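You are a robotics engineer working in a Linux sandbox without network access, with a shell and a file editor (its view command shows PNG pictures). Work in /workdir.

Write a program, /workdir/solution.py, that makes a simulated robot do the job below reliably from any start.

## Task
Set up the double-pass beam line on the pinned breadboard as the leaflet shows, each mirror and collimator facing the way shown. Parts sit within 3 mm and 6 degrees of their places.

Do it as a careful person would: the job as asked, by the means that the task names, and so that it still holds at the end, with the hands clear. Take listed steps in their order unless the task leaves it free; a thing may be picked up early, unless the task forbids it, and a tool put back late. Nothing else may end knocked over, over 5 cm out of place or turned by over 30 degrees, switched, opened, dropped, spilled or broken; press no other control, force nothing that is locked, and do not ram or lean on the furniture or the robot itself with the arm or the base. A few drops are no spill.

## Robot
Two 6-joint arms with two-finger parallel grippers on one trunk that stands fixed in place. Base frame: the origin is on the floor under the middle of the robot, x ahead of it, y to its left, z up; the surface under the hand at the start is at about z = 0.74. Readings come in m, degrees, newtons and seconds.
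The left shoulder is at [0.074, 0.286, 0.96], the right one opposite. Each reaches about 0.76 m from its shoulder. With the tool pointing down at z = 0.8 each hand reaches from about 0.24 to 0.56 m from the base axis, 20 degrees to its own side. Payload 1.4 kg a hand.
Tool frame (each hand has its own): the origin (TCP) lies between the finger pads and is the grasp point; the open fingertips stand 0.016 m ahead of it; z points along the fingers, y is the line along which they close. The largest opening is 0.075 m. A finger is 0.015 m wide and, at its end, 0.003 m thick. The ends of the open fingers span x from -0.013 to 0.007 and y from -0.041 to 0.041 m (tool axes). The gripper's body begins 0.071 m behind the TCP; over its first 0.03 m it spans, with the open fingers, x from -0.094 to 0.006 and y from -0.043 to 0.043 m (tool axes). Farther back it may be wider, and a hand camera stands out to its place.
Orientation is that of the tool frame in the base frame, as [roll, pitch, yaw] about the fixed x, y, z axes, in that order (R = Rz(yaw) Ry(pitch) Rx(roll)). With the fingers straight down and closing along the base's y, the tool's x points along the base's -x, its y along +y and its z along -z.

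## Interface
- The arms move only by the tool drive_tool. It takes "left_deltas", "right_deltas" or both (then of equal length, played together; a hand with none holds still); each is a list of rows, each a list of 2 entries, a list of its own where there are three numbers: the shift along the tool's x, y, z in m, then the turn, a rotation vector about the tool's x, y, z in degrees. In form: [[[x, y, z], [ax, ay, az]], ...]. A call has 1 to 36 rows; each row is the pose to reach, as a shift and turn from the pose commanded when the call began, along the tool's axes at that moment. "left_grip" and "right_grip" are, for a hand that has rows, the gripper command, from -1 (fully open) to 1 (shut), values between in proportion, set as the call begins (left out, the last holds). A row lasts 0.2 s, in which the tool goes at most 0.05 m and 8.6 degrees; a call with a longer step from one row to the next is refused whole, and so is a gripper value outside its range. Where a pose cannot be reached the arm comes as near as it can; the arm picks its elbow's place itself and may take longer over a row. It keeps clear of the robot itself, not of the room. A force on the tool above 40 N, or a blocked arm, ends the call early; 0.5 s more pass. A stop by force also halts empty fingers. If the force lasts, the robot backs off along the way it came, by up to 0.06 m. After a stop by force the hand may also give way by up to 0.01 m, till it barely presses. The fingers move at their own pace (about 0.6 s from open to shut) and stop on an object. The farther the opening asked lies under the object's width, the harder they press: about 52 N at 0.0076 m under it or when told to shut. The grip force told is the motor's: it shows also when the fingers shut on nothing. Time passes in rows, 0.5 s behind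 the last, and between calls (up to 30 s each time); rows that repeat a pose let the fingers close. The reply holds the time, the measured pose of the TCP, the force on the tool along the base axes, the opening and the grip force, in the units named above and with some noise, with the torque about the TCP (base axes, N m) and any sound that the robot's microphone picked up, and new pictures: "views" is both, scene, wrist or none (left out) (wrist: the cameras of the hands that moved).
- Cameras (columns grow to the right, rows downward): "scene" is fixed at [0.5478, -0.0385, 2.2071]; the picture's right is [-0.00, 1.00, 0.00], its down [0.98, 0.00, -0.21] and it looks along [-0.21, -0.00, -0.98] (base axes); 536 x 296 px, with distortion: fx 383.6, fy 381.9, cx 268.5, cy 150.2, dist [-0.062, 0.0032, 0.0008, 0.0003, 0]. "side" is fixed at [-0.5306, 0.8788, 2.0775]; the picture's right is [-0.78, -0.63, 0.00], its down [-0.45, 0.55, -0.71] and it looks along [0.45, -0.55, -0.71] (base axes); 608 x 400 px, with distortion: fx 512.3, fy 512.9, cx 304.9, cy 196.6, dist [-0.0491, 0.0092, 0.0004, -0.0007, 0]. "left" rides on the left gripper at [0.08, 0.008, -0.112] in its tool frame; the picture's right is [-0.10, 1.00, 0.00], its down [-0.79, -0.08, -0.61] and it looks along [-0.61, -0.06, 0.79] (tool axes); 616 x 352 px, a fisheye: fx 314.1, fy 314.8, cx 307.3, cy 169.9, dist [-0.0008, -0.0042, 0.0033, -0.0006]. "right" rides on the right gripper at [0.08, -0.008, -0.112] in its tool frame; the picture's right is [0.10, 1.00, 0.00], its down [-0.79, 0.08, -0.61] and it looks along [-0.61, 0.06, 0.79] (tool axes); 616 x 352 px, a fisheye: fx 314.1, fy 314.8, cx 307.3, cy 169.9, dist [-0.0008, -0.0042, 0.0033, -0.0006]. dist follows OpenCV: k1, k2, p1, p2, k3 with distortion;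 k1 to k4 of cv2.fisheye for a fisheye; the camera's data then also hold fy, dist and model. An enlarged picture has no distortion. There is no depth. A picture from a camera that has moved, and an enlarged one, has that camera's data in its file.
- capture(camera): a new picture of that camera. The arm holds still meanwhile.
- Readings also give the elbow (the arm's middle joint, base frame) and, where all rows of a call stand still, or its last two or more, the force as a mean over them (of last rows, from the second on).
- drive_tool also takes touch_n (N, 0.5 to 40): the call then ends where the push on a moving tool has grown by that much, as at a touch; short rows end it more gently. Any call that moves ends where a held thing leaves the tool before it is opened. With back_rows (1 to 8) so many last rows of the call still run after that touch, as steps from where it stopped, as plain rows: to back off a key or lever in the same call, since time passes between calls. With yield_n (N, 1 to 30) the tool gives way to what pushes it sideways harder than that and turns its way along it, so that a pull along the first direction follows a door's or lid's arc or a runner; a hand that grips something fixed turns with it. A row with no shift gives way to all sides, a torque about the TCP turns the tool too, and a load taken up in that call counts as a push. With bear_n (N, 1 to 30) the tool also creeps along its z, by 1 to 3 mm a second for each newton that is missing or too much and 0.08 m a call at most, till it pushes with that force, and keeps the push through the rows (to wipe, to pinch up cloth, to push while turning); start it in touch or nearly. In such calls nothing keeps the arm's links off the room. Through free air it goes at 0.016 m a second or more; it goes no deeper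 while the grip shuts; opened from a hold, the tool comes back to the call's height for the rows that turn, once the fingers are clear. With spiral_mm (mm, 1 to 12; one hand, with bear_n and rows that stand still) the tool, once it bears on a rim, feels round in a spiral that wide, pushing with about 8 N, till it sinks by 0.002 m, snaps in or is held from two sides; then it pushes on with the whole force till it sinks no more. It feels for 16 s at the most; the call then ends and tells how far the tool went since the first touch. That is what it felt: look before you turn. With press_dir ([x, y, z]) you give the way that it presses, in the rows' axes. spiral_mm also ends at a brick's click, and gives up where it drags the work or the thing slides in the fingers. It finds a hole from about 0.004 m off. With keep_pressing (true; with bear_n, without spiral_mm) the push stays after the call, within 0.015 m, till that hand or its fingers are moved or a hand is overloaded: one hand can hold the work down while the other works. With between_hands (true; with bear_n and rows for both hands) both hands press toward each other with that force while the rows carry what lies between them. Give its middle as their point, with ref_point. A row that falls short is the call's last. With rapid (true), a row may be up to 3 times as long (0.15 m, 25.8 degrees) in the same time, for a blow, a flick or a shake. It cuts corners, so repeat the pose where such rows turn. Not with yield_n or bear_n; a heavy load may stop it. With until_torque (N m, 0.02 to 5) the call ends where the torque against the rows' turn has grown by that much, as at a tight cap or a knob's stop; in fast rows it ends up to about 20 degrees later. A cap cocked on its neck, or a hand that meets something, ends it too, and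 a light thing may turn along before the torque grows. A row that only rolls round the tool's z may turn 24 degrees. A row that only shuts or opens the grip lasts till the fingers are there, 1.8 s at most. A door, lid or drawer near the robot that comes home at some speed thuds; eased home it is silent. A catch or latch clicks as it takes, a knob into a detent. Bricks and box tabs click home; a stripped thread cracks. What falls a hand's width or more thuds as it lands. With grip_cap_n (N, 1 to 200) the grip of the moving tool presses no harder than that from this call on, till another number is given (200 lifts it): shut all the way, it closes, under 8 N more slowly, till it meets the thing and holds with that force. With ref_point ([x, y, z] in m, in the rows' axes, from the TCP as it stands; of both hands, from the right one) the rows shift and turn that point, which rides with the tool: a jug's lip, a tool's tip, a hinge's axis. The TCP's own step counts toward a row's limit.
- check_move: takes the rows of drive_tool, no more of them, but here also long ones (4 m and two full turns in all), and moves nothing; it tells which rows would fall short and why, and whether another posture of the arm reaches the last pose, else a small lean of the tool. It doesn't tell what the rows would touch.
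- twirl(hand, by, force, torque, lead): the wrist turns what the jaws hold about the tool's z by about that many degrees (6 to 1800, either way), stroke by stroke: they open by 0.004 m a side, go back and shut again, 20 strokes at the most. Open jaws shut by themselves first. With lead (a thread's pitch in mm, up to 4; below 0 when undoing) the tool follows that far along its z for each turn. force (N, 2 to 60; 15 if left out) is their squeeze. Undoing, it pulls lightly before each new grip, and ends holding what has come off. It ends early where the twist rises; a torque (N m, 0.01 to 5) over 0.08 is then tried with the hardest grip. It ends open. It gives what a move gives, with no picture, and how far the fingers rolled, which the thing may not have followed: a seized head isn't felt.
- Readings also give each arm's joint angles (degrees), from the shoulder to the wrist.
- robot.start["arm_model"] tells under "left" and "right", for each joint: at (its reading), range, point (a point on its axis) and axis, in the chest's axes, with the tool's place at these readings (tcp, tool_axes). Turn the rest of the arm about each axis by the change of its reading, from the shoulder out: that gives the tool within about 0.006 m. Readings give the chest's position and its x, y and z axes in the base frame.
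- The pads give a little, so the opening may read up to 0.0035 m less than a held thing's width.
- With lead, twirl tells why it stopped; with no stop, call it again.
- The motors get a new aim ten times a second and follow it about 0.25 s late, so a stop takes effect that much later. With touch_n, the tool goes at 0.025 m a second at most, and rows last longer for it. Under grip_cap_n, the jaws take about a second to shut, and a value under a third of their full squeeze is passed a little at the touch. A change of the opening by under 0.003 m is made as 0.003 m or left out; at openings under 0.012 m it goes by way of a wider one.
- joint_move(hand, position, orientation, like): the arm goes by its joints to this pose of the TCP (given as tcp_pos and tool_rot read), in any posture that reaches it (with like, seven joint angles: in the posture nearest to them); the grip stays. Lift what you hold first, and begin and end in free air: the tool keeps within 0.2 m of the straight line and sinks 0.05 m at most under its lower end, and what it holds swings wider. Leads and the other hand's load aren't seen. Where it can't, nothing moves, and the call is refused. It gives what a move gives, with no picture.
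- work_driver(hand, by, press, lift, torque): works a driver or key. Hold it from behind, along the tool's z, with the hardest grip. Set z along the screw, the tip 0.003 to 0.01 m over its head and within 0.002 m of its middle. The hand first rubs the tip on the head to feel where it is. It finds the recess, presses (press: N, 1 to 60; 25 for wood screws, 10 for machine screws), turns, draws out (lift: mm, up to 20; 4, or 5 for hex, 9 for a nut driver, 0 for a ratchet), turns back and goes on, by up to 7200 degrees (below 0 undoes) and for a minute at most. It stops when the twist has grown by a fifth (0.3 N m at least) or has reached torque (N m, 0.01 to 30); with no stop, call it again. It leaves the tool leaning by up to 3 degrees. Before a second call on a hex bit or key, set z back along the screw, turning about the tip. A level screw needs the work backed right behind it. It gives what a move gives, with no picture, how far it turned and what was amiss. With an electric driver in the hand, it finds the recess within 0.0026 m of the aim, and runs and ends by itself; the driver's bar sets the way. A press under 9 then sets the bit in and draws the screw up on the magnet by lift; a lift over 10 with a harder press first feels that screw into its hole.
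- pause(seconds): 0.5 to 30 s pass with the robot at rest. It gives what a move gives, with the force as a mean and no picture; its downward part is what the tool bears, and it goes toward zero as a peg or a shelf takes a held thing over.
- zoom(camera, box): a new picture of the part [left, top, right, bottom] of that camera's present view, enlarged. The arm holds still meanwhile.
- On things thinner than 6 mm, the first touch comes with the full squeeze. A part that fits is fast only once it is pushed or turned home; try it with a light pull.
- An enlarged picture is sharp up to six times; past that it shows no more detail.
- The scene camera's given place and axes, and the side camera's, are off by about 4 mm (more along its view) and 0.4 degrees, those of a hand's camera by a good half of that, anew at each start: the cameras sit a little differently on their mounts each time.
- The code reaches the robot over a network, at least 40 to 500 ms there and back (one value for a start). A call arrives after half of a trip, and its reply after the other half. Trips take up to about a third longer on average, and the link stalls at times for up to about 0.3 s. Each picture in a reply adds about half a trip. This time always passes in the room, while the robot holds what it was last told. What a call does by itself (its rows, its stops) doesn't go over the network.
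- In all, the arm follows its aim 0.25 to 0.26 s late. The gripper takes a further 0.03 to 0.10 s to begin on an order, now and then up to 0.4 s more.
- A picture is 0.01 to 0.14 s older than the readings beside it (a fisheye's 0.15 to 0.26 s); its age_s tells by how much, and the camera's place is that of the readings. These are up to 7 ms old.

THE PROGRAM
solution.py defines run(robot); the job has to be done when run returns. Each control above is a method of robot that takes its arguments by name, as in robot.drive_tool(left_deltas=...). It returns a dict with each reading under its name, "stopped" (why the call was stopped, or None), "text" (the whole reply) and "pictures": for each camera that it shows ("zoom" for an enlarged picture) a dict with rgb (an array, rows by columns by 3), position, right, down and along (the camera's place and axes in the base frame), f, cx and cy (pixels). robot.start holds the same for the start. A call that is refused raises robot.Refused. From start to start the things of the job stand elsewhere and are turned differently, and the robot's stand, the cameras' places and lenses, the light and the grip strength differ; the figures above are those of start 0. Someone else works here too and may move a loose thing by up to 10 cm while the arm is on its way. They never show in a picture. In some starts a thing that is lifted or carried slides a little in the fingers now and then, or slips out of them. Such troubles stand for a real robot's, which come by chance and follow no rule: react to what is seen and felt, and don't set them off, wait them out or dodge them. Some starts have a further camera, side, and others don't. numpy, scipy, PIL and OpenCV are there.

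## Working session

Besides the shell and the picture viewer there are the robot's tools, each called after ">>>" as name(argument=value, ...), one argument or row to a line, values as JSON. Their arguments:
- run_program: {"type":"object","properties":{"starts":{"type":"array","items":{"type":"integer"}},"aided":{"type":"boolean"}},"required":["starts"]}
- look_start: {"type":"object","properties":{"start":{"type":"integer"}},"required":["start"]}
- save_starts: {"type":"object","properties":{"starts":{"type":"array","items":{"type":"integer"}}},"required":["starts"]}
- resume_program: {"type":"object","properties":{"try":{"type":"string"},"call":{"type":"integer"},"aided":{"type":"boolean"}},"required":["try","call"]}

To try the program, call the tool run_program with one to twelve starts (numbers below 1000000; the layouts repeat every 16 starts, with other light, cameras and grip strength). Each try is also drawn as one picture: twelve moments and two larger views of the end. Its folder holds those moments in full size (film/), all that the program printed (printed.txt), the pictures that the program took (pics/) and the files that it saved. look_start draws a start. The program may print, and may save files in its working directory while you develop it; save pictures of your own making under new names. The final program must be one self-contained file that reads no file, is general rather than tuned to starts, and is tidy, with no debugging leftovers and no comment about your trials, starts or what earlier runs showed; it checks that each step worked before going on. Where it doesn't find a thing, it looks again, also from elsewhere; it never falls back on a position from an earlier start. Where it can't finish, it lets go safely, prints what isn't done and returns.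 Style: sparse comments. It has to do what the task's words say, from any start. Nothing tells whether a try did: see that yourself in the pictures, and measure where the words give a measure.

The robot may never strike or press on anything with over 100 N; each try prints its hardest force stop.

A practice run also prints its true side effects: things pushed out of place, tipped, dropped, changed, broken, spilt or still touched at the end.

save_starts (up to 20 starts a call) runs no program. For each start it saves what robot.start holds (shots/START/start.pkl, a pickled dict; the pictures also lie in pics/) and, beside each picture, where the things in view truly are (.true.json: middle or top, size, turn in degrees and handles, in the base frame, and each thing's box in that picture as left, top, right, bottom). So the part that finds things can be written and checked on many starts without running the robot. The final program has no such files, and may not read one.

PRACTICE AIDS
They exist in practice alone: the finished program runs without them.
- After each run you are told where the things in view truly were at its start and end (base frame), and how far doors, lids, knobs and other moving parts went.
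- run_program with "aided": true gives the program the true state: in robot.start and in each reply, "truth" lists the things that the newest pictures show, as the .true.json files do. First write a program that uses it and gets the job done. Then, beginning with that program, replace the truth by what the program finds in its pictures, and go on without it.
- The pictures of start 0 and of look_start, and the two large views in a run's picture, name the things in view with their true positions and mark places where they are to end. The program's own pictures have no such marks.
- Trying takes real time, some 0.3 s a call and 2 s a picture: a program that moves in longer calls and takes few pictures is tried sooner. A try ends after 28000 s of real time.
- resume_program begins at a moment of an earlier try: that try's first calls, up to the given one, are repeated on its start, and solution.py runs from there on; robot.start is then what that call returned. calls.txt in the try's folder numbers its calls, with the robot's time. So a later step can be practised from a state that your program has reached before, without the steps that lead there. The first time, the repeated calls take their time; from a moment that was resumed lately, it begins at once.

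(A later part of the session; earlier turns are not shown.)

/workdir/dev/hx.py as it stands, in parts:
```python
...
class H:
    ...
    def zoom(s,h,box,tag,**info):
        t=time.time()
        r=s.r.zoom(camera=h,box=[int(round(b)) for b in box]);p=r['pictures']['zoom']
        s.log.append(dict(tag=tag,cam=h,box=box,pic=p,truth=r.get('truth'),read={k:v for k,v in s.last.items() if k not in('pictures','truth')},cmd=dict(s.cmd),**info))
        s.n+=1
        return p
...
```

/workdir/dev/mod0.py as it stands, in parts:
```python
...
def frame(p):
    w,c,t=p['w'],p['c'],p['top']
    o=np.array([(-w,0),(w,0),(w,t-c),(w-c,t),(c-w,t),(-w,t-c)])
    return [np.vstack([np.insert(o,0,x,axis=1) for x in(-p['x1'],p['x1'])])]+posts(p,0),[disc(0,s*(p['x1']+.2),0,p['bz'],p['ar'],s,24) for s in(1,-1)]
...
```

View /workdir/v.png

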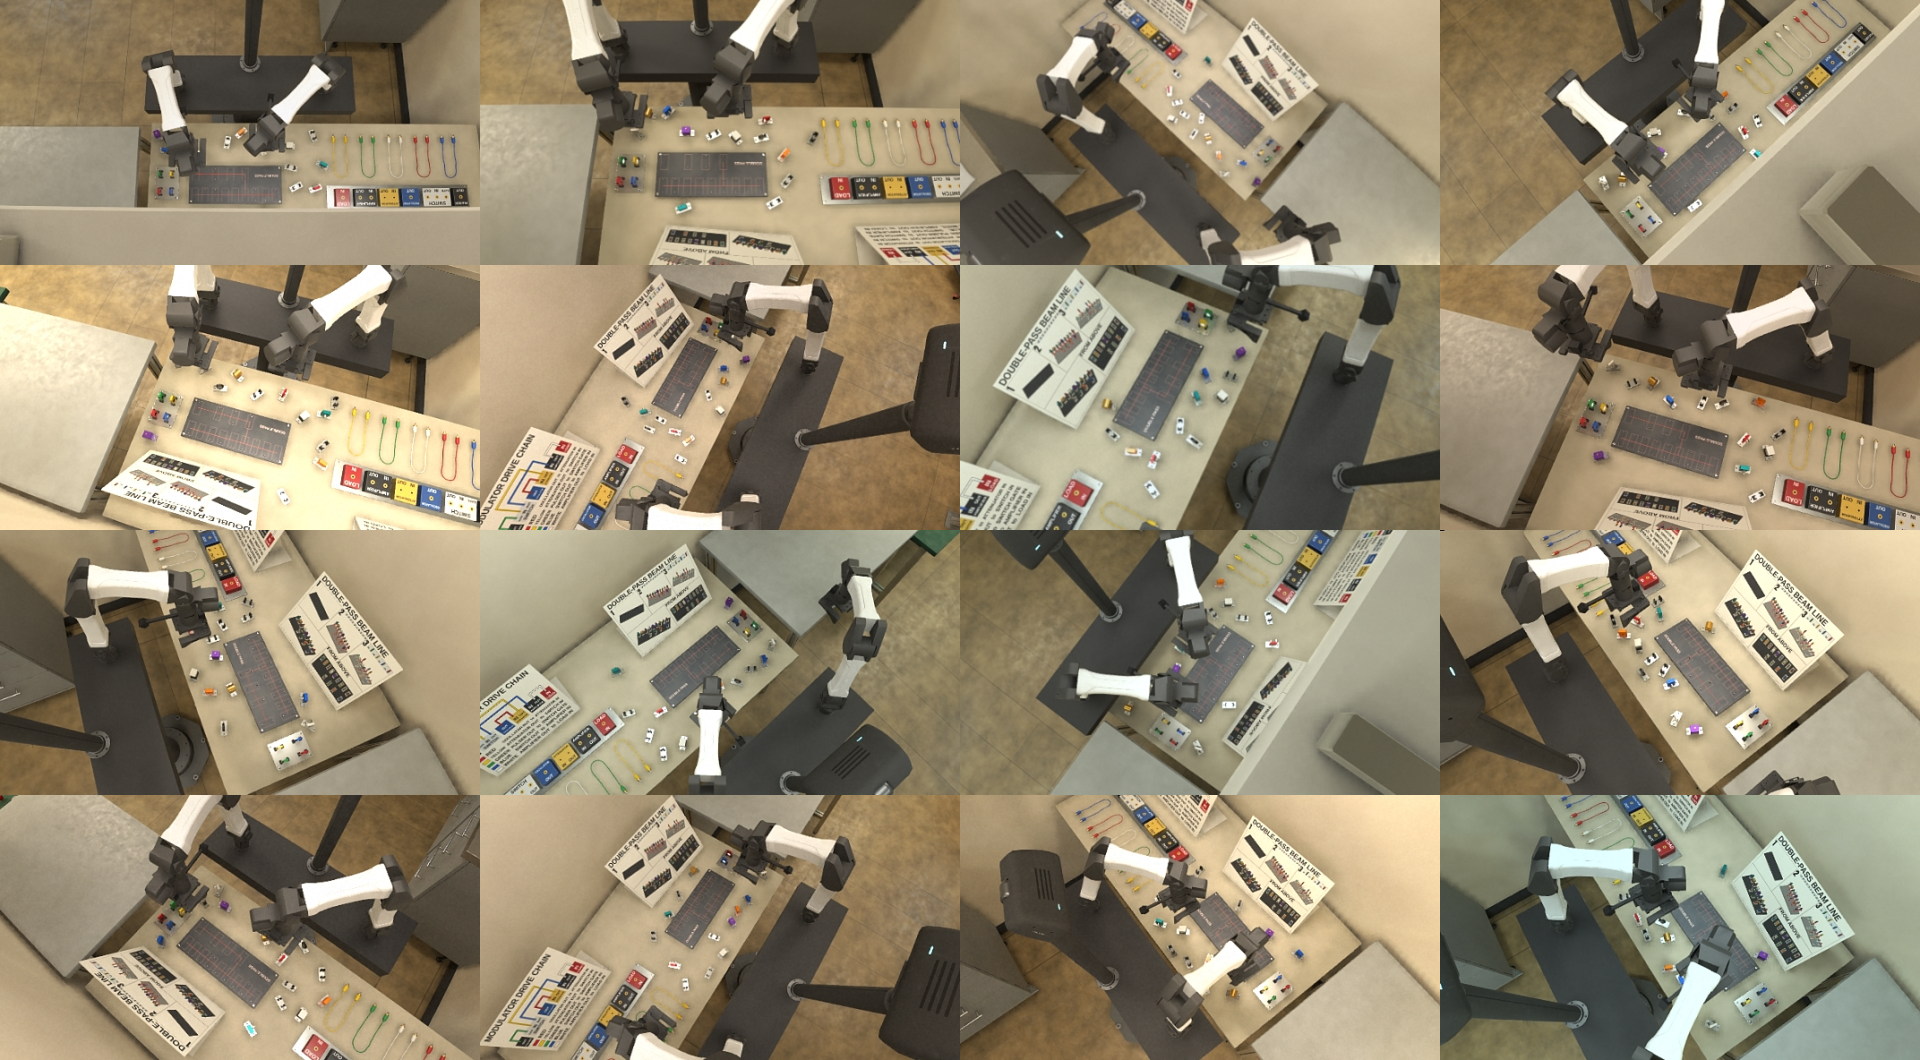

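```bash
mkdir -p /workdir/src; cd /workdir/src; cat > p1_geom.py <<'E'
"""Sets up the double-pass beam line on the pinned breadboard.

Lengths are in mm, angles in degrees. The world frame is the board's: its origin lies in the
middle of the board's top, x points away from the robot and y to the robot's left.
"""
from functools import cached_property

import cv2
import numpy as np
from scipy.spatial import ConvexHull
from scipy.spatial.transform import Rotation

RAD = np.pi / 180
TABLE = -10.0


class Trouble(Exception):
    """A step did not work."""


# ---------------------------------------------------------------- geometry

def pose(R=np.eye(3), p=(0, 0, 0)):
    T = np.eye(4)
    T[:3, :3], T[:3, 3] = R, p
    return T


def shift(x=0, y=0, z=0):
    return pose(p=(x, y, z))


def turn(axis, angle):
    """Turn about x, y or z; takes arrays of angles too."""
    a = np.asarray(angle) * RAD
    i, j = {'x': (1, 2), 'y': (2, 0), 'z': (0, 1)}[axis]
    T = np.tile(np.eye(4), a.shape + (1, 1))
    T[..., i, i] = T[..., j, j] = np.cos(a)
    T[..., j, i] = np.sin(a)
    T[..., i, j] = -np.sin(a)
    return T


inv = np.linalg.inv


def apply(T, P):
    return np.asarray(P, float) @ T[:3, :3].T + T[:3, 3]


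def twist(x):
    return pose(Rotation.from_rotvec(x[3:], degrees=True).as_matrix(), x[:3])


def untwist(T):
    return np.concatenate([T[..., :3, 3], Rotation.from_matrix(T[..., :3, :3]).as_rotvec(degrees=True)], -1)


def norm(v):
    return np.linalg.norm(v, axis=-1)


def unit(v):
    return v / (norm(v)[..., None] + 1e-12)


def heading(T):
    return np.arctan2(T[1, 0], T[0, 0]) / RAD


def spread(*sigmas):
    return np.diag(np.square(np.array(sigmas, float)))


def block(x0, x1, y0, y1, z0, z1, corner=0, bevel=0):
    levels = [(z0, 0), (z1 - bevel, 0), (z1, bevel)] if bevel else [(z0, 0), (z1, 0)]
    points = []
    for z, k in levels:
        c = corner + 0.41 * k if corner else k
        for x, sx in ((x0, 1), (x1, -1)):
            for y, sy in ((min(y0, y1), 1), (max(y0, y1), -1)):
                points += [(x + sx * c, y + sy * k, z), (x + sx * k, y + sy * c, z)]
    return np.unique(np.array(points, float), axis=0)


def ring(axis, level, u, v, radius, n=24):
    t = np.arange(n) * 2 * np.pi / n
    return np.insert(np.c_[u + radius * np.cos(t), v + radius * np.sin(t)], axis, level, axis=1)


def rod(axis, start, end, u, v, radius, n=24):
    return np.vstack([ring(axis, level, u, v, radius, n) for level in (start, end)])


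def disc(axis, level, u, v, radius, facing):
    return ring(axis, level, u, v, radius), np.eye(3)[axis] * facing


class Body:
    """Convex solids, with discs and lines drawn on them."""
    OUTLINE, CREASE, LINE, RED_LINE = range(4)

    def __init__(self, solids, discs=(), lines=(), step=1.2):
        self.hulls = [ConvexHull(points) for points in solids]
        self.planes = [np.unique(hull.equations.round(6), axis=0) for hull in self.hulls]
        self.corners = np.vstack(solids)
        self.centre = (self.corners.min(0) + self.corners.max(0)) / 2
        self.radius = norm(self.corners - self.centre).max()
        self.discs, self.lines, self.step = discs, lines, step

    @cached_property
    def edges(self):
        """Points along all edges: place, direction, the normals on both sides, kind."""
        found, up = [], np.array([0, 0, 1.0])
        for hull in self.hulls:
            normals = hull.equations[:, :3]
            for f, (triangle, others) in enumerate(zip(hull.simplices, hull.neighbors)):
                for m, g in enumerate(others):
                    cos = normals[f] @ normals[g]
                    if g > f and cos < 0.9999:
                        a, b = hull.points[np.delete(triangle, m)]
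                        found.append((a, b, normals[f], normals[g], self.CREASE if cos < 0.85 else self.OUTLINE))
        for points, normal in self.discs:
            found += [(a, b, normal, normal, self.CREASE) for a, b in zip(points, np.roll(points, 1, 0))]
        found += [(np.r_[a, 0.0], np.r_[b, 0.0], up, up, kind) for a, b, kind in self.lines]
        rows = []
        for a, b, *rest in found:
            n = max(1, round(norm(b - a) / self.step))
            if norm(b - a) > 0.5:
                rows += [(a + (b - a) * (k + 0.5) / n, unit(b - a), *rest) for k in range(n)]
        return [np.array(column) for column in zip(*rows)]

    @cached_property
    def skin(self):
        """Points about 3 mm apart all over the surface."""
        points = []
        for hull in self.hulls:
            for a, b, c in hull.points[hull.simplices]:
                n = int(max(norm(b - a), norm(c - a), norm(c - b)) / 3) + 1
                points += [a + ((b - a) * i + (c - a) * j) / n for i in range(n + 1) for j in range(n + 1 - i)]
        points = np.array(points)
        return points[np.unique(np.round(points / 2.5), axis=0, return_index=True)[1]]

    def crossings(self, P, Q, grow=0.0):
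        """For each solid, where the lines from P (0) to Q (1) enter and leave it."""
        for planes in self.planes:
            a = P @ planes[:, :3].T + planes[:, 3] - grow
            b = Q @ planes[:, :3].T + planes[:, 3] - grow
            t = a / (a - b + 1e-12)
            enter = np.where(a > 0, np.where(b > 0, 2, t), 0).max(-1)
            yield enter, np.where((a <= 0) & (b > 0), t, 1).min(-1)

    def blocks(self, P, Q, grow=0.0):
        """Which of the lines from P to Q pass through the body."""
        D = Q - P
        t = np.clip(((self.centre - P) * D).sum(1) / ((D * D).sum(1) + 1e-9), 0, 1)
        near = np.flatnonzero(norm(P + t[:, None] * D - self.centre) < self.radius + 2 * max(grow, 0))
        hit = np.zeros(len(P), bool)
        if len(near):
            for enter, leave in self.crossings(P[near], Q if Q.ndim == 1 else Q[near], grow):
                hit[near] |= enter < leave
        return hit

    def seen_edges(self, eye):
        P, D, left, right, kind = self.edges
        ray = unit(eye - P)
        a, b = (ray * left).sum(1), (ray * right).sum(1)
        outline = (a > 0) != (b > 0)
        k = np.flatnonzero(outline | ((kind != self.OUTLINE) & (a > 0.15) & (b > 0.15)))
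        k = k[~self.blocks(P[k], eye, -0.15)]
        return P[k], D[k], np.where(outline[k], self.OUTLINE, kind[k])


def hidden(P, eye, covers):
    """Which points are hidden from the eye by covers, given as (body, pose, margin)."""
    out = np.zeros(len(P), bool)
    for body, T, margin in covers:
        back = inv(T)
        out |= body.blocks(apply(back, P), apply(back, eye), margin)
    return out


E
cat > p2_models.py <<'E'
# ---------------------------------------------------------------- the hand and the board

def finger_piece(*levels):
    return np.array([(x, y, z) for z, far, thick in levels for x in (7.5, far) for y in (0, thick)], float)


FINGER_PIECES = [finger_piece((16, -5, 2.5), (-12, -31, 6.5)),
                 finger_piece((-12, -31, 6.5), (-34, -54, 15.5)),
                 finger_piece((-34, -54, 15.5), (-45, -94, 20), (-55, -94, 24), (-71, -94, 24))]
FINGERS = {side: Body([piece * (1, side, 1) for piece in FINGER_PIECES]) for side in (1, -1)}
PALM = Body([block(-94, 9, -52, 52, -101, -68), block(-80, -8, -36, 36, -200, -101)])
CAMERA = Body([block(62, 102, -26, 26, -138, -94), block(-8, 80, -16, 16, -160, -110)])


def hand_bodies(opening):
    return [(FINGERS[side], shift(y=side * opening / 2)) for side in (1, -1)] + [(PALM, np.eye(4))]


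def hand_corners(opening):
    return np.vstack([apply(T, body.corners) for body, T in hand_bodies(opening)] + [CAMERA.corners])


STATIONS = [(43, 168 - 42 * k) for k in range(9)] + [(-43, y) for y in (42, -21, -84, -168)]
BEAM = [((43, 166), (43, -166)), ((-43, 40), (-43, -166)), ((40, 42), (-40, 42))]


def board_lines():
    lines = [(a, b, Body.RED_LINE) for a, b in BEAM]
    for x, y in STATIONS:
        for s in (1, -1):
            lines.append(((x - 26, y + s * 12.86), (x + 26, y + s * 12.86), Body.LINE))
            lines.append(((x + s * 27.86, y - 11), (x + s * 27.86, y + 11), Body.LINE))
    return lines


BOARD = Body([block(-79, 79, -194, 194, TABLE, 0)], lines=board_lines(), step=3.5)


E
cat > p3_arm.py <<'E'
# ---------------------------------------------------------------- the arms

UPPER_ARM, FOREARM, FOREARM_RISE, WRIST = 264.0, 245.0, 60.0, 74.0
TOOL = pose([[0, 0, 1], [0, 1, 0], [-1, 0, 0]], (166.3, 0, -44))
JOINT_LOW = np.array([-148, -88, 2, -88, 25, -118.0])
JOINT_HIGH = np.array([173, 118, 175, 88, 155, 118.0])
LINK_MASSES = [(1, 1.4, (0, 0, 132)), (2, 1.0, (122, 0, 30)), (3, 0.45, (37, 0, 0)), (4, 0.35, (0, 0, 0)),
               (5, 0.7, (76, 0, -19))]
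# Calibration: joint offsets, sag per N m, gear play, the camera's mount, the arm's stand.
CAL_START = np.r_[np.zeros(6), 0, 0.04, 0.1, 0.3, 0.3, 0.3, -0.26, -0.07, -0.05, -0.05, -0.15, -0.1, np.zeros(12)]
CAL_SPREAD = np.r_[[2.5] * 6, 0.01, 0.05, 0.1, 0.3, 0.4, 0.4, [0.1] * 6, 2.5, 2.5, 2.5, 0.25, 0.25, 0.25,
                   40, 40, 8, 0.7, 0.7, 3]


def tool_down(yaw=0, lean=0, roll=0):
    return turn('z', yaw) @ turn('y', -lean) @ turn('x', roll) @ turn('y', 180)


def links(side, q):
    """The frames after each joint, in the robot's frame."""
    q = np.asarray(q, float)
    steps = [shift(60, 300 * side, 960) @ turn('z', -side * q[..., 0]),
             shift(20) @ turn('y', q[..., 1]),
             shift(z=UPPER_ARM) @ turn('y', q[..., 2] - 90),
             shift(FOREARM, 0, FOREARM_RISE) @ turn('y', q[..., 3]),
             shift(WRIST) @ turn('z', side * (q[..., 4] - 90)),
             turn('x', -side * q[..., 5])]
    for k in range(1, 6):
        steps[k] = steps[k - 1] @ steps[k]
    return steps


def forward(side, q):
    return links(side, q)[5] @ TOOL


def backward(side, T):
    """Joint angles for tool poses, and how much further the arm could stretch."""
    x, z = T[..., :3, 0], T[..., :3, 2]
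    w = (T @ inv(TOOL))[..., :3, 3] - (60, 300 * side, 960)
    out = unit(w * (1, 1, 0))
    across = np.cross((0, 0, 1), out)
    sideways = (z * across).sum(-1)
    ahead = unit(z - sideways[..., None] * across)
    w = w - 20 * out - WRIST * ahead
    r, h = (w * out).sum(-1), w[..., 2]
    d, fore = np.hypot(r, h), np.hypot(FOREARM, FOREARM_RISE)
    shoulder = np.pi / 2 - np.arctan2(h, r) - np.arccos(
        np.clip((UPPER_ARM ** 2 + d * d - fore ** 2) / (2 * UPPER_ARM * d), -1, 1))
    elbow = np.arctan2(FOREARM_RISE, FOREARM) + np.arccos(
        np.clip((d * d - UPPER_ARM ** 2 - fore ** 2) / (2 * UPPER_ARM * fore), -1, 1))
    pitch = np.arctan2(-ahead[..., 2], (ahead * out).sum(-1))
    x0 = np.cross(across, ahead)
    q = [-side * np.arctan2(out[..., 1], out[..., 0]), shoulder, elbow, pitch - shoulder - elbow + np.pi / 2,
         np.pi / 2 + side * np.arcsin(np.clip(sideways, -1, 1)),
         -side * np.arctan2((x * np.cross(z, x0)).sum(-1), (x * x0).sum(-1))]
    return np.stack(q, -1) / RAD, UPPER_ARM + fore - d


def gravity_torque(side, q):
    frames = links(side, q)
    axes = [0 * frames[0][..., :3, 2]] + [F[..., :3, 1] for F in frames[1:4]] + [
        side * frames[4][..., :3, 2], -side * frames[5][..., :3, 0]]
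    torque = np.zeros(np.shape(q))
    for k, mass, place in LINK_MASSES:
        centre = (frames[k] @ np.r_[place, 1.0])[..., :3]
        for j in range(1, k + 1):
            lever = (centre - frames[j][..., :3, 3]) / 1000
            torque[..., j] += (axes[j] * np.cross(lever, (0, 0, -9.81 * mass))).sum(-1)
    return torque


def picture_pose(picture):
    u, _, vt = np.linalg.svd(np.array([picture['right'], picture['down'], picture['along']], float).T)
    return pose(u @ vt, np.array(picture['position']) * 1000)


class Arm:
    """One arm, steered joint by joint so that the joints' friction can be allowed for."""

    def __init__(self, robot, name, stand):
        self.robot, self.name, self.stand = robot, name, stand
        self.side = 1 if name == 'left' else -1
        self.cal, self.cal_cov, self.sightings = CAL_START.copy(), np.diag(CAL_SPREAD ** 2), []
        # How far the command must lead a joint that moves up (first row) or down.
        self.lead = np.array([[0.7, 1.4, 1.1, 1.45, 1.35, 1.0], [-0.7, -2.3, -1.1, -1.45, -1.35, -1.0]])
        self.lens = robot.start['pictures'][name]
        self.mount = inv(self.read_pose(robot.start)) @ picture_pose(self.lens)
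        self.command = backward(self.side, self.read_pose(robot.start))[0]
        self.take(robot.start)

    def read_pose(self, reply):
        R = Rotation.from_euler('xyz', reply[self.name + '_tool_rot'], degrees=True).as_matrix()
        return pose(R, np.array(reply[self.name + '_tcp_pos']) * 1000)

    def take(self, reply):
        self.read = backward(self.side, self.read_pose(reply))[0]
        self.strain = np.tanh((self.command - self.read) / 0.4)
        self.opening = reply[self.name + '_width'] * 1000

    @property
    def q(self):
        return self.read + self.cal[12:18] * self.strain

    def tool(self, q=None, cal=None):
        """Where the tool truly is at these joint angles."""
        q, cal = self.q if q is None else q, self.cal if cal is None else cal
        true = q + cal[:6] + cal[6:12] * gravity_torque(self.side, q)
        return twist(cal[24:]) @ self.stand @ forward(self.side, true)

    @property
    def eye(self):
        return self.mount @ twist(self.cal[18:24])

    def solve(self, T):
        """Joint angles that truly bring the tool to T, and the room left to the arm's limits."""
        true, stretch = backward(self.side, inv(twist(self.cal[24:]) @ self.stand) @ T)
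        q = true - self.cal[:6]
        for _ in range(2):
            q = true - self.cal[:6] - self.cal[6:12] * gravity_torque(self.side, q)
        return q, np.minimum(self.room(q), stretch)

    @staticmethod
    def room(q):
        bend = (q[..., 2] * RAD - np.arctan2(FOREARM_RISE, FOREARM)).clip(0)
        stretch = (UPPER_ARM + np.hypot(FOREARM, FOREARM_RISE)) * (1 - np.cos(bend / 2))
        return np.minimum(stretch, 1.5 * np.minimum(q - JOINT_LOW, JOINT_HIGH - q).min(-1))

    def board_errors(self, cal, sightings):
        read, strain, seen = (np.array([s[k] for s in sightings]) for k in range(3))
        return untwist(self.tool(read + cal[12:18] * strain, cal) @ self.mount @ twist(cal[18:24]) @ seen)

    def board_slopes(self, sightings):
        errors = self.board_errors(self.cal, sightings)
        steps = np.eye(len(self.cal)) * 1e-3
        return errors, np.stack([self.board_errors(self.cal + s, sightings) - errors for s in steps], -1) / 1e-3

    def board_doubt(self):
        """Covariance of the board's pose as this arm would see it now."""
        J = self.board_slopes([(self.read, self.strain, inv(self.tool() @ self.eye))])[1][0]
        return J @ self.cal_cov @ J.T + J[:, :6] @ J[:, :6].T * 0.15 ** 2

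    def learn(self, seen, cov):
        """Calibrates the arm anew with one more sighting of the board (its pose in the camera's frame)."""
        self.sightings.append((self.read, self.strain, seen, cov))
        for _ in range(3):
            errors, J = self.board_slopes(self.sightings)
            noise = np.array([s[3] for s in self.sightings]) + J[..., :6] @ J[..., :6].transpose(0, 2, 1) * 0.05 ** 2
            W = inv(noise + spread(0.2, 0.2, 0.2, 0.03, 0.03, 0.03))
            misfit = np.einsum('ni,nij,nj->n', errors, W, errors)
            W /= (1 + misfit / max(20, 3 * np.median(misfit)))[:, None, None]
            JW = J.transpose(0, 2, 1) @ W
            self.cal_cov = inv((JW @ J).sum(0) + np.diag(CAL_SPREAD ** -2))
            pull = (JW @ errors[..., None]).sum(0)[:, 0] + (self.cal - CAL_START) / CAL_SPREAD ** 2
            self.cal = self.cal - self.cal_cov @ pull

    def jump(self, q):
        """An absolute move in free air; afterwards the commanded pose is known."""
        T = forward(self.side, q)
        reply = self.robot.joint_move(hand=self.name, position=(T[:3, 3] / 1000).tolist(),
                                      orientation=Rotation.from_matrix(T[:3, :3]).as_euler('xyz', degrees=True).tolist())
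        self.command = np.array(q, float)
        self.take(reply)

    def send(self, commands, opening=None):
        rows, last = [], self.command
        for q in commands:
            step = untwist(inv(forward(self.side, last)) @ forward(self.side, q))
            n = int(max(norm(step[:3]) / 46, norm(step[3:]) / 8)) + 1
            rows += [last + (q - last) * (k + 1) / n for k in range(n)]
            last = q
        grip = {} if opening is None else {self.name + '_grip': float(np.clip(1 - opening / 37.5, -1, 1))}
        for first in range(0, len(rows), 36):
            batch = np.array(rows[first:first + 36])
            deltas = untwist(inv(forward(self.side, self.command)) @ forward(self.side, batch))
            deltas = [[(d[:3] / 1000).tolist(), d[3:].tolist()] for d in deltas]
            reply = self.robot.drive_tool(**{self.name + '_deltas': deltas}, **grip)
            self.command = batch[-1]
            self.take(reply)
            if reply['stopped']:
                self.command = self.read
                raise Trouble(f'the {self.name} arm was stopped: {reply["stopped"]}')

    def follow(self, path, opening=None):
        """Moves through joint angles, a row each. Joints at rest are left slack in their friction."""
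        commands, last, slack = [], self.q, self.lead.mean(0)
        lead = slack
        for q in path:
            change = q - last
            new = np.where(change > 0.004, self.lead[0], np.where(change < -0.004, self.lead[1], lead))
            if np.any(new != lead):
                commands.append(last + new)
            commands.append(q + new)
            last, lead = q, new
        self.send(commands + [commands[-1]] * 3 + [last + slack], opening)

    def line(self, start, end, pace=1.0):
        """A smooth joint-space path."""
        poses = forward(self.side, np.linspace(start, end, 9))
        steps = untwist(inv(poses[:-1]) @ poses[1:])
        n = int(max(norm(steps[:, :3]).sum() / 28, norm(steps[:, 3:]).sum() / 5) / pace) + 2
        return list(start + (end - start) * (0.5 - 0.5 * np.cos(np.pi * np.arange(1, n + 1) / n))[:, None])

    def travel(self, goal, floor=80.0, load=np.zeros((0, 3)), opening=None):
        """Goes to joint angles on a path where hand and load stay above the floor."""
        points = np.vstack([hand_corners(75), load])
        path = np.array([self.q] + self.line(self.q, goal))
        hump = np.sin(np.linspace(0, np.pi, len(path)))[:, None] * (0, -1.5, 0, 0, 0, 0)
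        for _ in range(30):
            T = self.tool(path)
            lowest = (T[:, 2, :3] @ points.T).min(1) + T[:, 2, 3]
            if lowest.min() > min(floor, lowest[0], lowest[-1]) - 2:
                break
            path = path + hump
        self.follow(path[1:], opening)

    def look(self, size, point=None):
        """An enlarged picture, size px wide, round a point or else ahead of the fingers."""
        camera, lens = self.tool() @ self.eye, self.lens
        shape = np.array(lens['rgb'].shape[1::-1])
        centre = np.array([lens['cx'], 0])
        if point is not None:
            ray = unit(apply(inv(camera), point))
            centre = (lens['cx'], lens['cy']) + lens['f'] * np.arccos(ray[2]) * unit(ray[:2])
        corner = np.clip(centre - size / 2, 0, shape - size).round().astype(int)
        picture = self.robot.zoom(camera=self.name, box=[*corner.tolist(), *(corner + size).tolist()])
        margin = 1.5 + 1.5 * np.sqrt(self.cal_cov[18:21, 18:21].diagonal().max())
        hand = [(body, self.tool() @ T, margin) for body, T in hand_bodies(self.opening)]
        return View(picture['pictures']['zoom'], camera, hand)


E
cat > p4_vision.py <<'E'
# ---------------------------------------------------------------- seeing

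class View:
    def __init__(self, picture, camera, hand):
        self.rgb, self.f, self.middle = picture['rgb'], picture['f'], np.array([picture['cx'], picture['cy']])
        self.camera, self.hand = camera, hand
        self.size = np.array(self.rgb.shape[1::-1])
        self.image = cv2.GaussianBlur(np.sqrt(self.rgb.astype(np.float32) / 255 + 0.02), (0, 0), 0.8)

    @property
    def eye(self):
        return self.camera[:3, 3]

    def pixels(self, P):
        C = apply(inv(self.camera), P)
        return self.middle + self.f * C[..., :2] / np.maximum(C[..., 2:], 1)

    def scale(self, point):
        return self.f / max(apply(inv(self.camera), point)[2], 30)

    def shows(self, P, covers=(), border=5):
        u = self.pixels(P)
        inside = ((u > border) & (u < self.size - 1 - border)).all(1)
        inside[inside] = ~hidden(P[inside], self.eye, list(covers) + self.hand)
        return inside

    def sample(self, u, image=None):
        u = np.asarray(u, np.float32)
        return cv2.remap(self.image if image is None else image, u[..., 0], u[..., 1], cv2.INTER_LINEAR,
                         borderMode=cv2.BORDER_REPLICATE)

    def edges_of(self, body, T, covers=()):
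        P, D, kind = body.seen_edges(apply(inv(T), self.eye))
        keep = self.shows(apply(T, P), covers)
        return P[keep], D[keep], kind[keep]

    def edge_offsets(self, T, edges, reach):
        """How far the picture's edges lie from a body's, how clear they are, and the slopes by its pose."""
        P, D, kind = edges
        u = self.pixels(apply(T, P))
        along = unit(self.pixels(apply(T, P + 0.1 * D)) - u)
        across = np.c_[-along[:, 1], along[:, 0]]
        reach = int(np.ceil(reach)) + 1
        line = u[:, None] + np.arange(-reach - 4, reach + 5)[:, None] * across[:, None]
        profile = sum(self.sample(line + k * along[:, None]) for k in (-2, 0, 2)) / 3
        step = norm(profile[:, 5:-3] - profile[:, 3:-5]) / 2
        red = profile[..., 0]
        if reach > 9:
            red = np.where(kind[:, None] == Body.RED_LINE, red - profile[..., 1], red)
        ridge = np.maximum(red[:, 4:-4] - np.maximum(red[:, :-8], red[:, 8:]), 0) + 0.3 * (
            red[:, 4:-4] - (red[:, 3:-5] + red[:, 5:-3]) / 2)
        response = np.where(kind[:, None] >= Body.LINE, np.where(ridge > 0.015, ridge / 2.5, 0), step)
        inner, offsets = response[:, 1:-1], np.arange(1 - reach, reach)
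        merit = (np.minimum(inner, 0.03) + 0.15 * inner) * np.exp(-(offsets / reach) ** 2)
        merit *= (inner >= response[:, :-2]) & (inner >= response[:, 2:]) & (inner > 0.004)
        rows, best = np.arange(len(u)), merit.argmax(1)
        low, peak, high = (response[rows, best + k] for k in range(3))
        offset = offsets[best] + np.clip(0.5 * (low - high) / np.minimum(low - 2 * peak + high, -1e-9), -0.5, 0.5)
        weight = np.minimum(peak / 0.03, 1) * (merit[rows, best] > 0)
        seen = inv(self.camera) @ T
        C = apply(seen, P)
        slope = np.c_[across, -(across * C[:, :2]).sum(1) / C[:, 2]] * (self.f / C[:, 2:]) @ seen[:3, :3]
        return offset, weight, np.c_[slope, np.cross(P, slope) * RAD]


class Fit:
    """The pose of a body that best explains the edges in a view."""

    def __init__(self, view, body, start, doubt, reaches, covers=(), expected=None):
        self.T, self.score, self.count, self.cov = start, 0.0, 0, doubt
        expected, prior = start if expected is None else expected, inv(doubt)
        for k, reach in enumerate(reaches):
            if k % 3 == 0:
                edges = view.edges_of(body, self.T, covers)
            used = edges if reach < 9 else [column[edges[2] != Body.LINE] for column in edges]
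            if len(used[0]) < 12:
                self.score = 0.0
                return
            offset, weight, J = view.edge_offsets(self.T, used, reach)
            trust = np.where(used[2] == Body.CREASE, 0.4, 1.0)
            x, strayed = np.zeros(6), untwist(inv(expected) @ self.T)
            for _ in range(4):
                w = trust * weight / (1 + ((offset - J @ x) / max(0.6, 0.3 * reach)) ** 2) ** 2 / max(1, reach / 2) ** 2
                information = J.T @ (J * w[:, None])
                x = np.linalg.solve(information + prior, J.T @ (w * offset) - prior @ strayed)
            self.T = self.T @ twist(x)
            self.cov = inv(information + spread(100, 100, 100, 30, 30, 30) ** 0 * np.eye(6) * 1e-4)
            self.support = np.sqrt(weight) * np.exp(-0.5 * ((offset - J @ x) / 0.9) ** 2)
            self.score, self.count, self.kinds = np.average(self.support, weights=trust), len(offset), used[2]


def narrowing(reach):
    reaches = [2, 2]
    while reaches[0] < reach:
        reaches.insert(0, reaches[0] * 1.4)
    return reaches


def board_guesses(view, span):
    """Poses within span of the origin where a dark plate with red lines shows."""
    cell, half = 3.0, np.array([105, 219])
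    axes = [np.arange(-n, n + 1) * cell for n in ((half + span) // cell).astype(int)]
    P = np.stack([*np.meshgrid(*axes, indexing='ij'), np.zeros((len(axes[0]), len(axes[1])))], -1)
    valid = view.shows(P.reshape(-1, 3)).reshape(P.shape[:2])
    colour = view.sample(view.pixels(P))
    dark = np.clip((0.8 - colour.mean(2) / np.percentile(view.image, 80)) / 0.08, -1, 1) * valid
    redness = view.image[..., 0] - view.image[..., 1]
    redness = cv2.dilate(cv2.morphologyEx(redness, cv2.MORPH_TOPHAT, np.ones((7, 7))), np.ones((5, 5)))
    red = np.clip(view.sample(view.pixels(P), redness) / 0.05 - 0.4, 0, 1) * (dark > 0)
    x, y = np.meshgrid(*[np.arange(-n, n + 1) * cell for n in half // cell], indexing='ij')
    found = []
    for yaw in range(-12, 13, 3) if span > 100 else (-3, 0, 3):
        u, v, _ = np.moveaxis(apply(turn('z', -yaw), np.stack([x, y, 0 * x], -1)), -1, 0)
        outside = np.maximum(abs(u) - 79, abs(v) - 194)
        plate = np.where(outside < 0, 0.4 + 0.6 * (outside > -20), -1.0 * (outside < 20))
        beam = sum(np.exp(-(np.maximum(abs(u - (a[0] + b[0]) / 2) - abs(a[0] - b[0]) / 2, 0) ** 2 + np.maximum(
            abs(v - (a[1] + b[1]) / 2) - abs(a[1] - b[1]) / 2, 0) ** 2) / 50) for a, b in BEAM)
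        match = sum(cv2.matchTemplate(a.astype(np.float32), b.astype(np.float32), cv2.TM_CCORR)
                    for a, b in ((dark, plate), (red, 6 * beam)))
        i, j = np.unravel_index(match.argmax(), match.shape)
        centre = (np.array([i, j]) - (np.array(match.shape) - 1) / 2) * cell
        found.append((match[i, j], shift(*centre) @ turn('z', yaw)))
    return [T for _, T in sorted(found, key=lambda f: -f[0])[:2]]


def fit_board(view, doubt, covers=(), span=0):
    """The board's fit in a view, or None."""
    sure = np.sqrt(doubt.diagonal()[:3].sum())
    starts = [(np.eye(4), min(3 * sure + 2, 20))] if sure < 6 and not span else []
    best = None
    for attempt in range(2):
        for start, reach in starts:
            fit = Fit(view, BOARD, start, doubt, narrowing(reach * view.scale(start[:3, 3])), covers)
            lines = fit.kinds == Body.LINE if fit.score else np.zeros(0, bool)
            if lines.sum() > 25 and fit.support[lines].mean() > 0.5 and (not best or fit.score > best.score):
                best = fit
        if best or attempt:
            return best
        starts = [(T, reach) for T in board_guesses(view, span or 50) for reach in (8, 18)]


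E
cat > p6_job.py <<'E'
# ---------------------------------------------------------------- the job

class Job:
    def __init__(self, robot):
        self.robot = robot
        stand = shift(-500, 0, -750)
        self.arms = [Arm(robot, name, stand) for name in ('right', 'left')]
        self.active = None

    def rest_angles(self, arm):
        return backward(arm.side, shift(250, 500 * arm.side, 980) @ tool_down(40 * arm.side))[0]

    def use(self, arm):
        if self.active not in (None, arm):
            self.active.travel(self.rest_angles(self.active))
        self.active = arm

    def viewpoint(self, arm, target, distance, yaw, lean, roll=0):
        """Joint angles from which the target shows just ahead of the fingers, or None."""
        T = tool_down(yaw, lean, roll)
        ray = (T @ arm.eye)[:3, :3] @ unit(np.array([0, -0.25, 1]))
        T[:3, 3] = np.asarray(target) - distance * ray - (T @ arm.eye)[:3, 3]
        q, room = arm.solve(T)
        corners = apply(T, hand_corners(75))
        safe = corners[:, 2].min() > 95 and corners[:, 0].max() < 170 and T[2, 3] < 300
        return q if safe and room > 20 else None

    def sight_board(self, arm, span=0):
        view = arm.look(352 if span else 280)
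        fit = fit_board(view, arm.board_doubt(), span=span)
        if fit and span:
            for each in self.arms:
                each.stand = inv(shift(*fit.T[:2, 3]) @ turn('z', heading(fit.T))) @ each.stand
        if fit:
            arm.learn(inv(view.camera) @ fit.T, fit.cov)
        return fit

    def find_board(self):
        for arm in self.arms:
            arm.jump(self.rest_angles(arm))
        for x, y in [(0, 0), (-80, -100), (-80, 100), (80, -100), (80, 100), (-150, 0)]:
            arm = self.arms[y > 0]
            self.use(arm)
            T = shift(-150 + x, y, 260) @ tool_down(0, 35) if 0 else None
            for lean in (45, 55, 35, 65):
                q = self.viewpoint(arm, (x, y, 0), 400, 0, lean)
                if q is not None:
                    arm.travel(q, opening=0)
                    if self.sight_board(arm, span=260):
                        return
                    break
        raise Trouble('the breadboard was not found')

    def calibrate(self, arm):
        """Looks at the board from many postures, first from afar."""
        self.use(arm)
        rng = np.random.default_rng(0)
        options = []
        for _ in range(500):
            target = (rng.uniform(-20, 20), rng.uniform(-120, 120), 0)
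            distance, yaw = rng.uniform(220, 380), rng.uniform(-100, 100)
            q = self.viewpoint(arm, target, distance, yaw, rng.uniform(-5, 50), rng.uniform(-20, 20))
            if q is not None:
                options.append((q, distance - 2 * abs(yaw)))
        options = np.array([q for q, ease in sorted(options, key=lambda o: -o[1])])
        chosen = [0]
        for _ in range(24):
            arm.travel(options[chosen[-1]], opening=0)
            self.sight_board(arm)
            if len(arm.sightings) >= 12:
                return
            gaps = norm((options[:, None] - options[chosen]) * (1.5, 1.5, 1, 1, 1.5, 0.6)).min(1)
            chosen.append(int(gaps[:len(options) * len(chosen) // 4].argmax()))
        raise Trouble(f'the {arm.name} arm does not see the breadboard well enough')
E
cat > ../build.py <<'E'
import sys,glob
src=''.join(open(f).read() for f in sorted(glob.glob('/workdir/src/p*.py')))
open('/workdir/dev/sol.py','w').write(src)
if 'final' in sys.argv: open('/workdir/solution.py','w').write(src)
E
cd ..; python3 build.py; cd dev; python3 - <<'E'
import pickle,numpy as np,sol,time
from sol import *
import kin
np.set_printoptions(precision=3,suppress=True,linewidth=170)
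class R: start=pickle.load(open('../shots/0/start.pkl','rb'))
j=Job(R)
for a in j.arms:
    print(a.read,R.start[a.name+'_joint angles'],a.mount,a.tool(),a.solve(a.tool()),a.q,j.rest_angles(a))
    print([j.viewpoint(a,(0,0,0),400,0,l) for l in (45,55,35,65)])
t=time.time();a.solve(a.tool());print(time.time()-t)
t=time.time();a.board_doubt();print(time.time()-t,np.sqrt(a.board_doubt().diagonal()))
E
```

```text
[13.564  9.769 93.18  76.341 88.729 13.267] [13.6, 9.8, 0.0, 93.2, 76.3, 88.8, 13.3] [[   0.098   -0.786   -0.611   79.48 ]
 [   0.995    0.078    0.06    -7.851]
 [  -0.      -0.614    0.79  -111.783]
 [   0.       0.       0.       1.   ]] [[  -1.      -0.005   -0.005 -175.521]
 [  -0.005    1.       0.021 -222.053]
 [   0.005    0.021   -1.     230.277]
 [   0.       0.       0.       1.   ]] (array([13.564,  9.769, 93.18 , 76.341, 88.729, 13.267]), np.float64(17.488625319705406)) [13.564  9.769 93.18  76.341 88.729 13.267] [-45.58   10.339  93.288  76.372  90.     -5.58 ]
[array([ 68.275,  11.018, 122.667,  25.145, 131.135,  60.6  ]), None, array([ 60.04 ,  11.098, 109.403,  39.313, 119.844,  54.867]), None]
[44.563 17.19  89.221 72.787 91.042 43.658] [44.6, 17.2, 0.0, 89.2, 72.7, 91.1, 43.7] [[  -0.098   -0.786   -0.611   79.83 ]
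 [   0.995   -0.078   -0.059    8.196]
 [  -0.002   -0.614    0.79  -111.212]
 [   0.       0.       0.       1.   ]] [[  -1.       0.016    0.014 -231.532]
 [   0.016    1.       0.013   56.409]
 [  -0.013    0.013   -1.     205.859]
 [   0.       0.       0.       1.   ]] (array([44.563, 17.19 , 89.221, 72.787, 91.042, 43.658]), np.float64(22.819142168095915)) [44.563 17.19  89.221 72.787 91.042 43.658] [-45.58   10.339  93.288  76.372  90.     -5.58 ]
[array([ 68.377,  11.13 , 122.358,  25.423, 131.17 ,  60.726]), None, array([ 60.138,  11.237, 109.077,  39.551, 119.877,  54.974]), None]
0.0016639232635498047
0.02029109001159668 [48.676 51.17  31.621  3.631  3.658  4.648]
```

```bash
cd /workdir/dev; cat > truth.py <<'E'
import pickle,json,glob,numpy as np
def layout(s):
    d={}
    for f in glob.glob(f'/workdir/shots/{s}/pics/*.true.json'):
        j=json.load(open(f));j=j if isinstance(j,list) else j.get('things',j)
        for t in j: d[(t['name'],tuple(t['centre']))]=t
    return list(d.values())
OFF={'input collimator':-4,'output collimator':-4,'end mirror':2,'folding mirror':-4.5}
def board(T):
    l=[t for t in T if t['name']=='framed lens'][0]['centre'];return np.array([l[0]*1000-36,l[1]*1000+266,750])
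def parts(T,b=None):
    b=board(T) if b is None else b;out=[]
    for t in T:
        a=np.radians(t['yaw']);c=np.array(t['centre'])*1000-b;o=OFF.get(t['name'],0)
        out.append((t['name'],c[0]-o*np.cos(a),c[1]-o*np.sin(a),t['yaw']))
    return out
if __name__=='__main__':
    import cv2
    im=np.full((700,1000,3),255,np.uint8);A=[];gaps=[]
    cv2.rectangle(im,(500-194,350-79),(500+194,350+79),(0,0,0))
    for s in range(16):
        T=layout(s);P=[p for p in parts(T) if 'plate' not in p[0] and 'lens' not in p[0]];print(s,len(P),board(T),end='; ')
        X=np.array([p[1:3] for p in P]);D=np.linalg.norm(X[:,None]-X,axis=2)+np.eye(len(X))*1e3;gaps.append(D.min())
        for n,x,y,a in P:
            A.append((x,y));cv2.polylines(im,[cv2.boxPoints(((500-y,350-x),(54,24),-a)).astype(int)],True,(200,100,0))
    A=np.array(A);print(A.min(0),A.max(0),np.round(gaps));cv2.imwrite('../v.png',im)
E
python3 truth.py
```

```text
0 13 [453. -60. 750.]; 1 13 [503.  40. 750.]; 2 13 [553. -10. 750.]; 3 13 [ 453. -110.  750.]; 4 13 [503. -60. 750.]; 5 13 [553. -60. 750.]; 6 13 [603. -60. 750.]; 7 13 [ 453. -110.  750.]; 8 13 [553.  40. 750.]; 9 13 [553. -60. 750.]; 10 13 [403.  40. 750.]; 11 13 [503.  90. 750.]; 12 13 [453. -60. 750.]; 13 13 [ 503. -110.  750.]; 14 13 [ 453. -110.  750.]; 15 13 [503. -10. 750.]; [-236.29109166 -345.        ] [213.11967706 385.        ] [72. 72. 70. 60. 68. 65. 73. 73. 76. 68. 76. 64. 71. 66. 84. 67.]
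```

View /workdir/v.png

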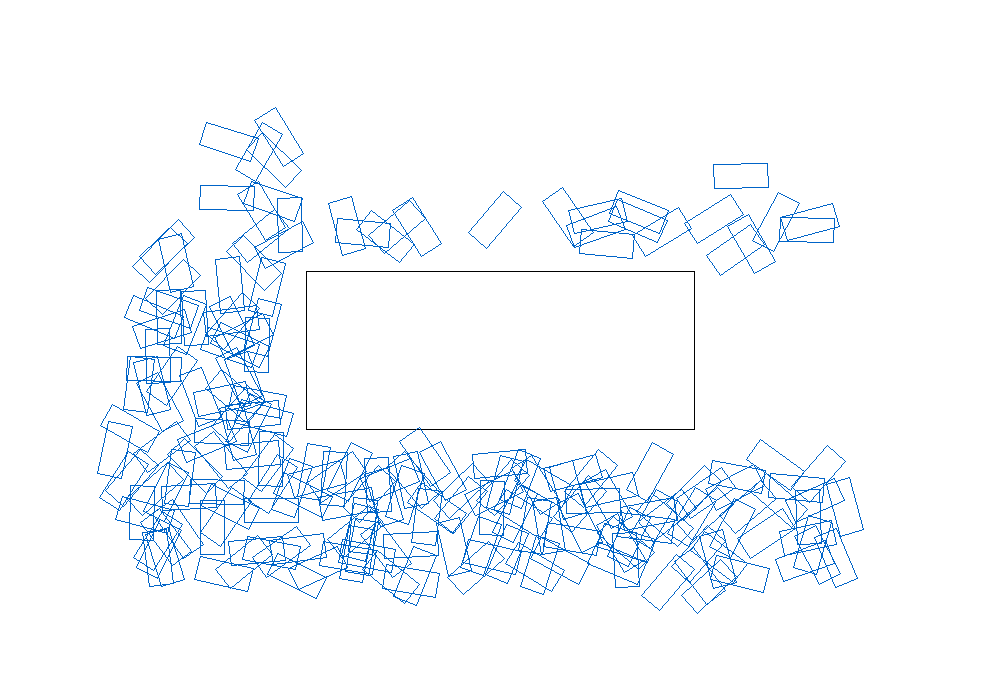

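```bash
cd /workdir; cat > dev/rec.py <<'E'
import pickle,time,sys,traceback,numpy as np
np.set_printoptions(precision=2,suppress=True,linewidth=200)
class Rec:
    def __init__(s,r): s.r=r;s.start=r.start;s.Refused=r.Refused;s.f=open('calls.pkl','wb');pickle.dump(r.start,s.f);s.n=0;s.truth=r.start.get('truth');s.t=0
    def __getattr__(s,name):
        def call(**kw):
            t=time.time()
            try: out=getattr(s.r,name)(**kw)
            except s.Refused as e:
                pickle.dump((name,kw,('refused',str(e))),s.f);raise
            s.t+=time.time()-t
            s.n+=1;pickle.dump((name,kw,out),s.f);s.f.flush()
            if out.get('truth'): s.truth=out['truth']
            return out
        return call
class Refused(Exception): pass
class Replay:
    Refused=Refused
    def __init__(s,run): s.f=open(f'/workdir/runs/{run}/calls.pkl','rb');s.start=pickle.load(s.f);s.n=0;s.truth=s.start.get('truth')
    def __getattr__(s,name):
        def call(**kw):
            n,k,out=pickle.load(s.f);s.n+=1;s.kw=k
            assert n==name,(s.n,n,name)
            if isinstance(out,tuple): raise Refused(out[1])
            if out.get('truth'): s.truth=out['truth']
            return out
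        return call
E
cat > solution.py <<'E'
import sys; sys.path.insert(0,'/workdir/dev')
from rec import *
import sol
from sol import *
def run(robot):
    r=Rec(robot);j=Job(r);log=open('log.txt','w');t=time.time()
    sb=j.sight_board
    def sight(arm,span=0):
        f=sb(arm,span);print(r.n,arm.name,arm.q,(untwist(f.T),round(f.score,2),f.count) if f else None,file=log,flush=True);return f
    j.sight_board=sight
    j.find_board()
    V=[]
    for arm in j.arms:
        j.calibrate(arm);print(arm.cal,'\n',np.sqrt(arm.cal_cov.diagonal()),'\n',arm.board_errors(arm.cal,arm.sightings).std(0),inv(arm.stand)[:3,3],file=log)
        for y in ((-300,-160,-20) if arm.side<0 else (60,200,340)):
            for x in (-180,-30,130):
                qs=[j.viewpoint(arm,(x,y,0),d,yaw,l) for d in (330,370) for l in (25,35,15,45,55,65) for yaw in (0,-30*arm.side)]
                qs=[q for q in qs if q is not None]
                if not qs: print('no view',x,y,file=log);continue
                arm.travel(qs[0],opening=0);v=arm.look(280);V.append((dict(rgb=v.rgb,f=v.f,cx=v.middle[0],cy=v.middle[1]),v.camera,arm.tool(),arm.opening))
    pickle.dump(V,open('views.pkl','wb'));pickle.dump([(a.cal,a.cal_cov,a.stand,a.mount,a.sightings) for a in j.arms],open('cal.pkl','wb'))
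    print('time',time.time()-t,r.t,file=log)
E
```

```text
(no output)
```

>>> run_program(
  starts=[0,6],
  aided=true,
)

```text
start 0: the program ran to its end; ended at 211 s after 91 calls; force stops 0; side effects: none; picture: runs/010_start0/film.png
truly, at the start (base frame, m): input collimator middle [0.378, 0.308, 0.763], turned 151.0 degrees; isolator middle [0.306, 0.056, 0.762], turned -73.0 degrees; splitter block middle [0.293, 0.169, 0.762], turned 0.0 degrees; modulator middle [0.245, -0.396, 0.766], turned -67.0 degrees; iris mount middle [0.57, 0.077, 0.767], turned -5.0 degrees; end mirror middle [0.472, 0.277, 0.763], turned -162.0 degrees; folding mirror middle [0.329, -0.214, 0.763], turned 61.0 degrees; shutter block middle [0.235, -0.036, 0.763], turned -138.0 degrees; output collimator middle [0.319, -0.357, 0.763], turned 174.0 degrees; slotted holder middle [0.385, 0.176, 0.757], turned -15.0 degrees; slotted holder middle [0.467, 0.196, 0.757], turned -153.0 degrees; slotted holder middle [0.246, 0.275, 0.757], turned -73.0 degrees; slotted holder middle [0.277, -0.095, 0.757], turned 80.0 degrees; half-wave plate middle [0.489, -0.374, 0.77], turned -90.0 degrees; framed lens middle [0.489, -0.326, 0.77], turned -90.0 degrees; quarter-wave plate middle [0.417, -0.326, 0.77], turned -90.0 degrees
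truly, at the end (base frame, m): input collimator middle [0.378, 0.308, 0.763], turned 151.0 degrees; isolator middle [0.306, 0.056, 0.762], turned -73.0 degrees; splitter block middle [0.293, 0.169, 0.762], turned 0.0 degrees; modulator middle [0.245, -0.396, 0.766], turned -67.0 degrees; iris mount middle [0.57, 0.077, 0.767], turned -5.0 degrees; end mirror middle [0.472, 0.277, 0.763], turned -162.0 degrees; folding mirror middle [0.329, -0.214, 0.763], turned 61.0 degrees; shutter block middle [0.235, -0.036, 0.763], turned -138.0 degrees; output collimator middle [0.319, -0.357, 0.763], turned 174.0 degrees; slotted holder middle [0.385, 0.176, 0.757], turned -15.0 degrees; slotted holder middle [0.467, 0.196, 0.757], turned -153.0 degrees; slotted holder middle [0.246, 0.275, 0.757], turned -73.0 degrees; slotted holder middle [0.277, -0.095, 0.757], turned 80.0 degrees; half-wave plate middle [0.489, -0.374, 0.77], turned -90.0 degrees; framed lens middle [0.489, -0.326, 0.77], turned -90.0 degrees; quarter-wave plate middle [0.417, -0.326, 0.77], turned -90.0 degrees

start 6: the program ran to its end; ended at 244 s after 96 calls; force stops 0; side effects: none; picture: runs/010_start6/film.png
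truly, at the start (base frame, m): input collimator middle [0.468, -0.06, 0.763], turned -131.0 degrees; isolator middle [0.727, 0.093, 0.762], turned 106.0 degrees; splitter block middle [0.388, -0.1, 0.762], turned -108.0 degrees; modulator middle [0.396, -0.279, 0.766], turned -36.0 degrees; iris mount middle [0.406, 0.078, 0.767], turned 79.0 degrees; end mirror middle [0.496, 0.187, 0.763], turned -175.0 degrees; folding mirror middle [0.482, -0.375, 0.763], turned -132.0 degrees; shutter block middle [0.572, 0.195, 0.763], turned 110.0 degrees; output collimator middle [0.477, -0.148, 0.763], turned -129.0 degrees; slotted holder middle [0.473, 0.05, 0.757], turned -158.0 degrees; slotted holder middle [0.461, 0.274, 0.757], turned -116.0 degrees; slotted holder middle [0.666, 0.173, 0.757], turned -104.0 degrees; slotted holder middle [0.393, -0.186, 0.757], turned 93.0 degrees; half-wave plate middle [0.639, -0.374, 0.77], turned -90.0 degrees; framed lens middle [0.639, -0.326, 0.77], turned -90.0 degrees; quarter-wave plate middle [0.567, -0.326, 0.77], turned -90.0 degrees
truly, at the end (base frame, m): input collimator middle [0.468, -0.06, 0.763], turned -131.0 degrees; isolator middle [0.727, 0.093, 0.762], turned 106.0 degrees; splitter block middle [0.388, -0.1, 0.762], turned -108.0 degrees; modulator middle [0.396, -0.279, 0.766], turned -36.0 degrees; iris mount middle [0.406, 0.078, 0.767], turned 79.0 degrees; end mirror middle [0.496, 0.187, 0.763], turned -175.0 degrees; folding mirror middle [0.482, -0.375, 0.763], turned -132.0 degrees; shutter block middle [0.572, 0.195, 0.763], turned 110.0 degrees; output collimator middle [0.477, -0.148, 0.763], turned -129.0 degrees; slotted holder middle [0.473, 0.05, 0.757], turned -158.0 degrees; slotted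 holder middle [0.461, 0.274, 0.757], turned -116.0 degrees; slotted holder middle [0.666, 0.173, 0.757], turned -104.0 degrees; slotted holder middle [0.393, -0.186, 0.757], turned 93.0 degrees; half-wave plate middle [0.639, -0.374, 0.77], turned -90.0 degrees; framed lens middle [0.639, -0.326, 0.77], turned -90.0 degrees; quarter-wave plate middle [0.567, -0.326, 0.77], turned -90.0 degrees
```

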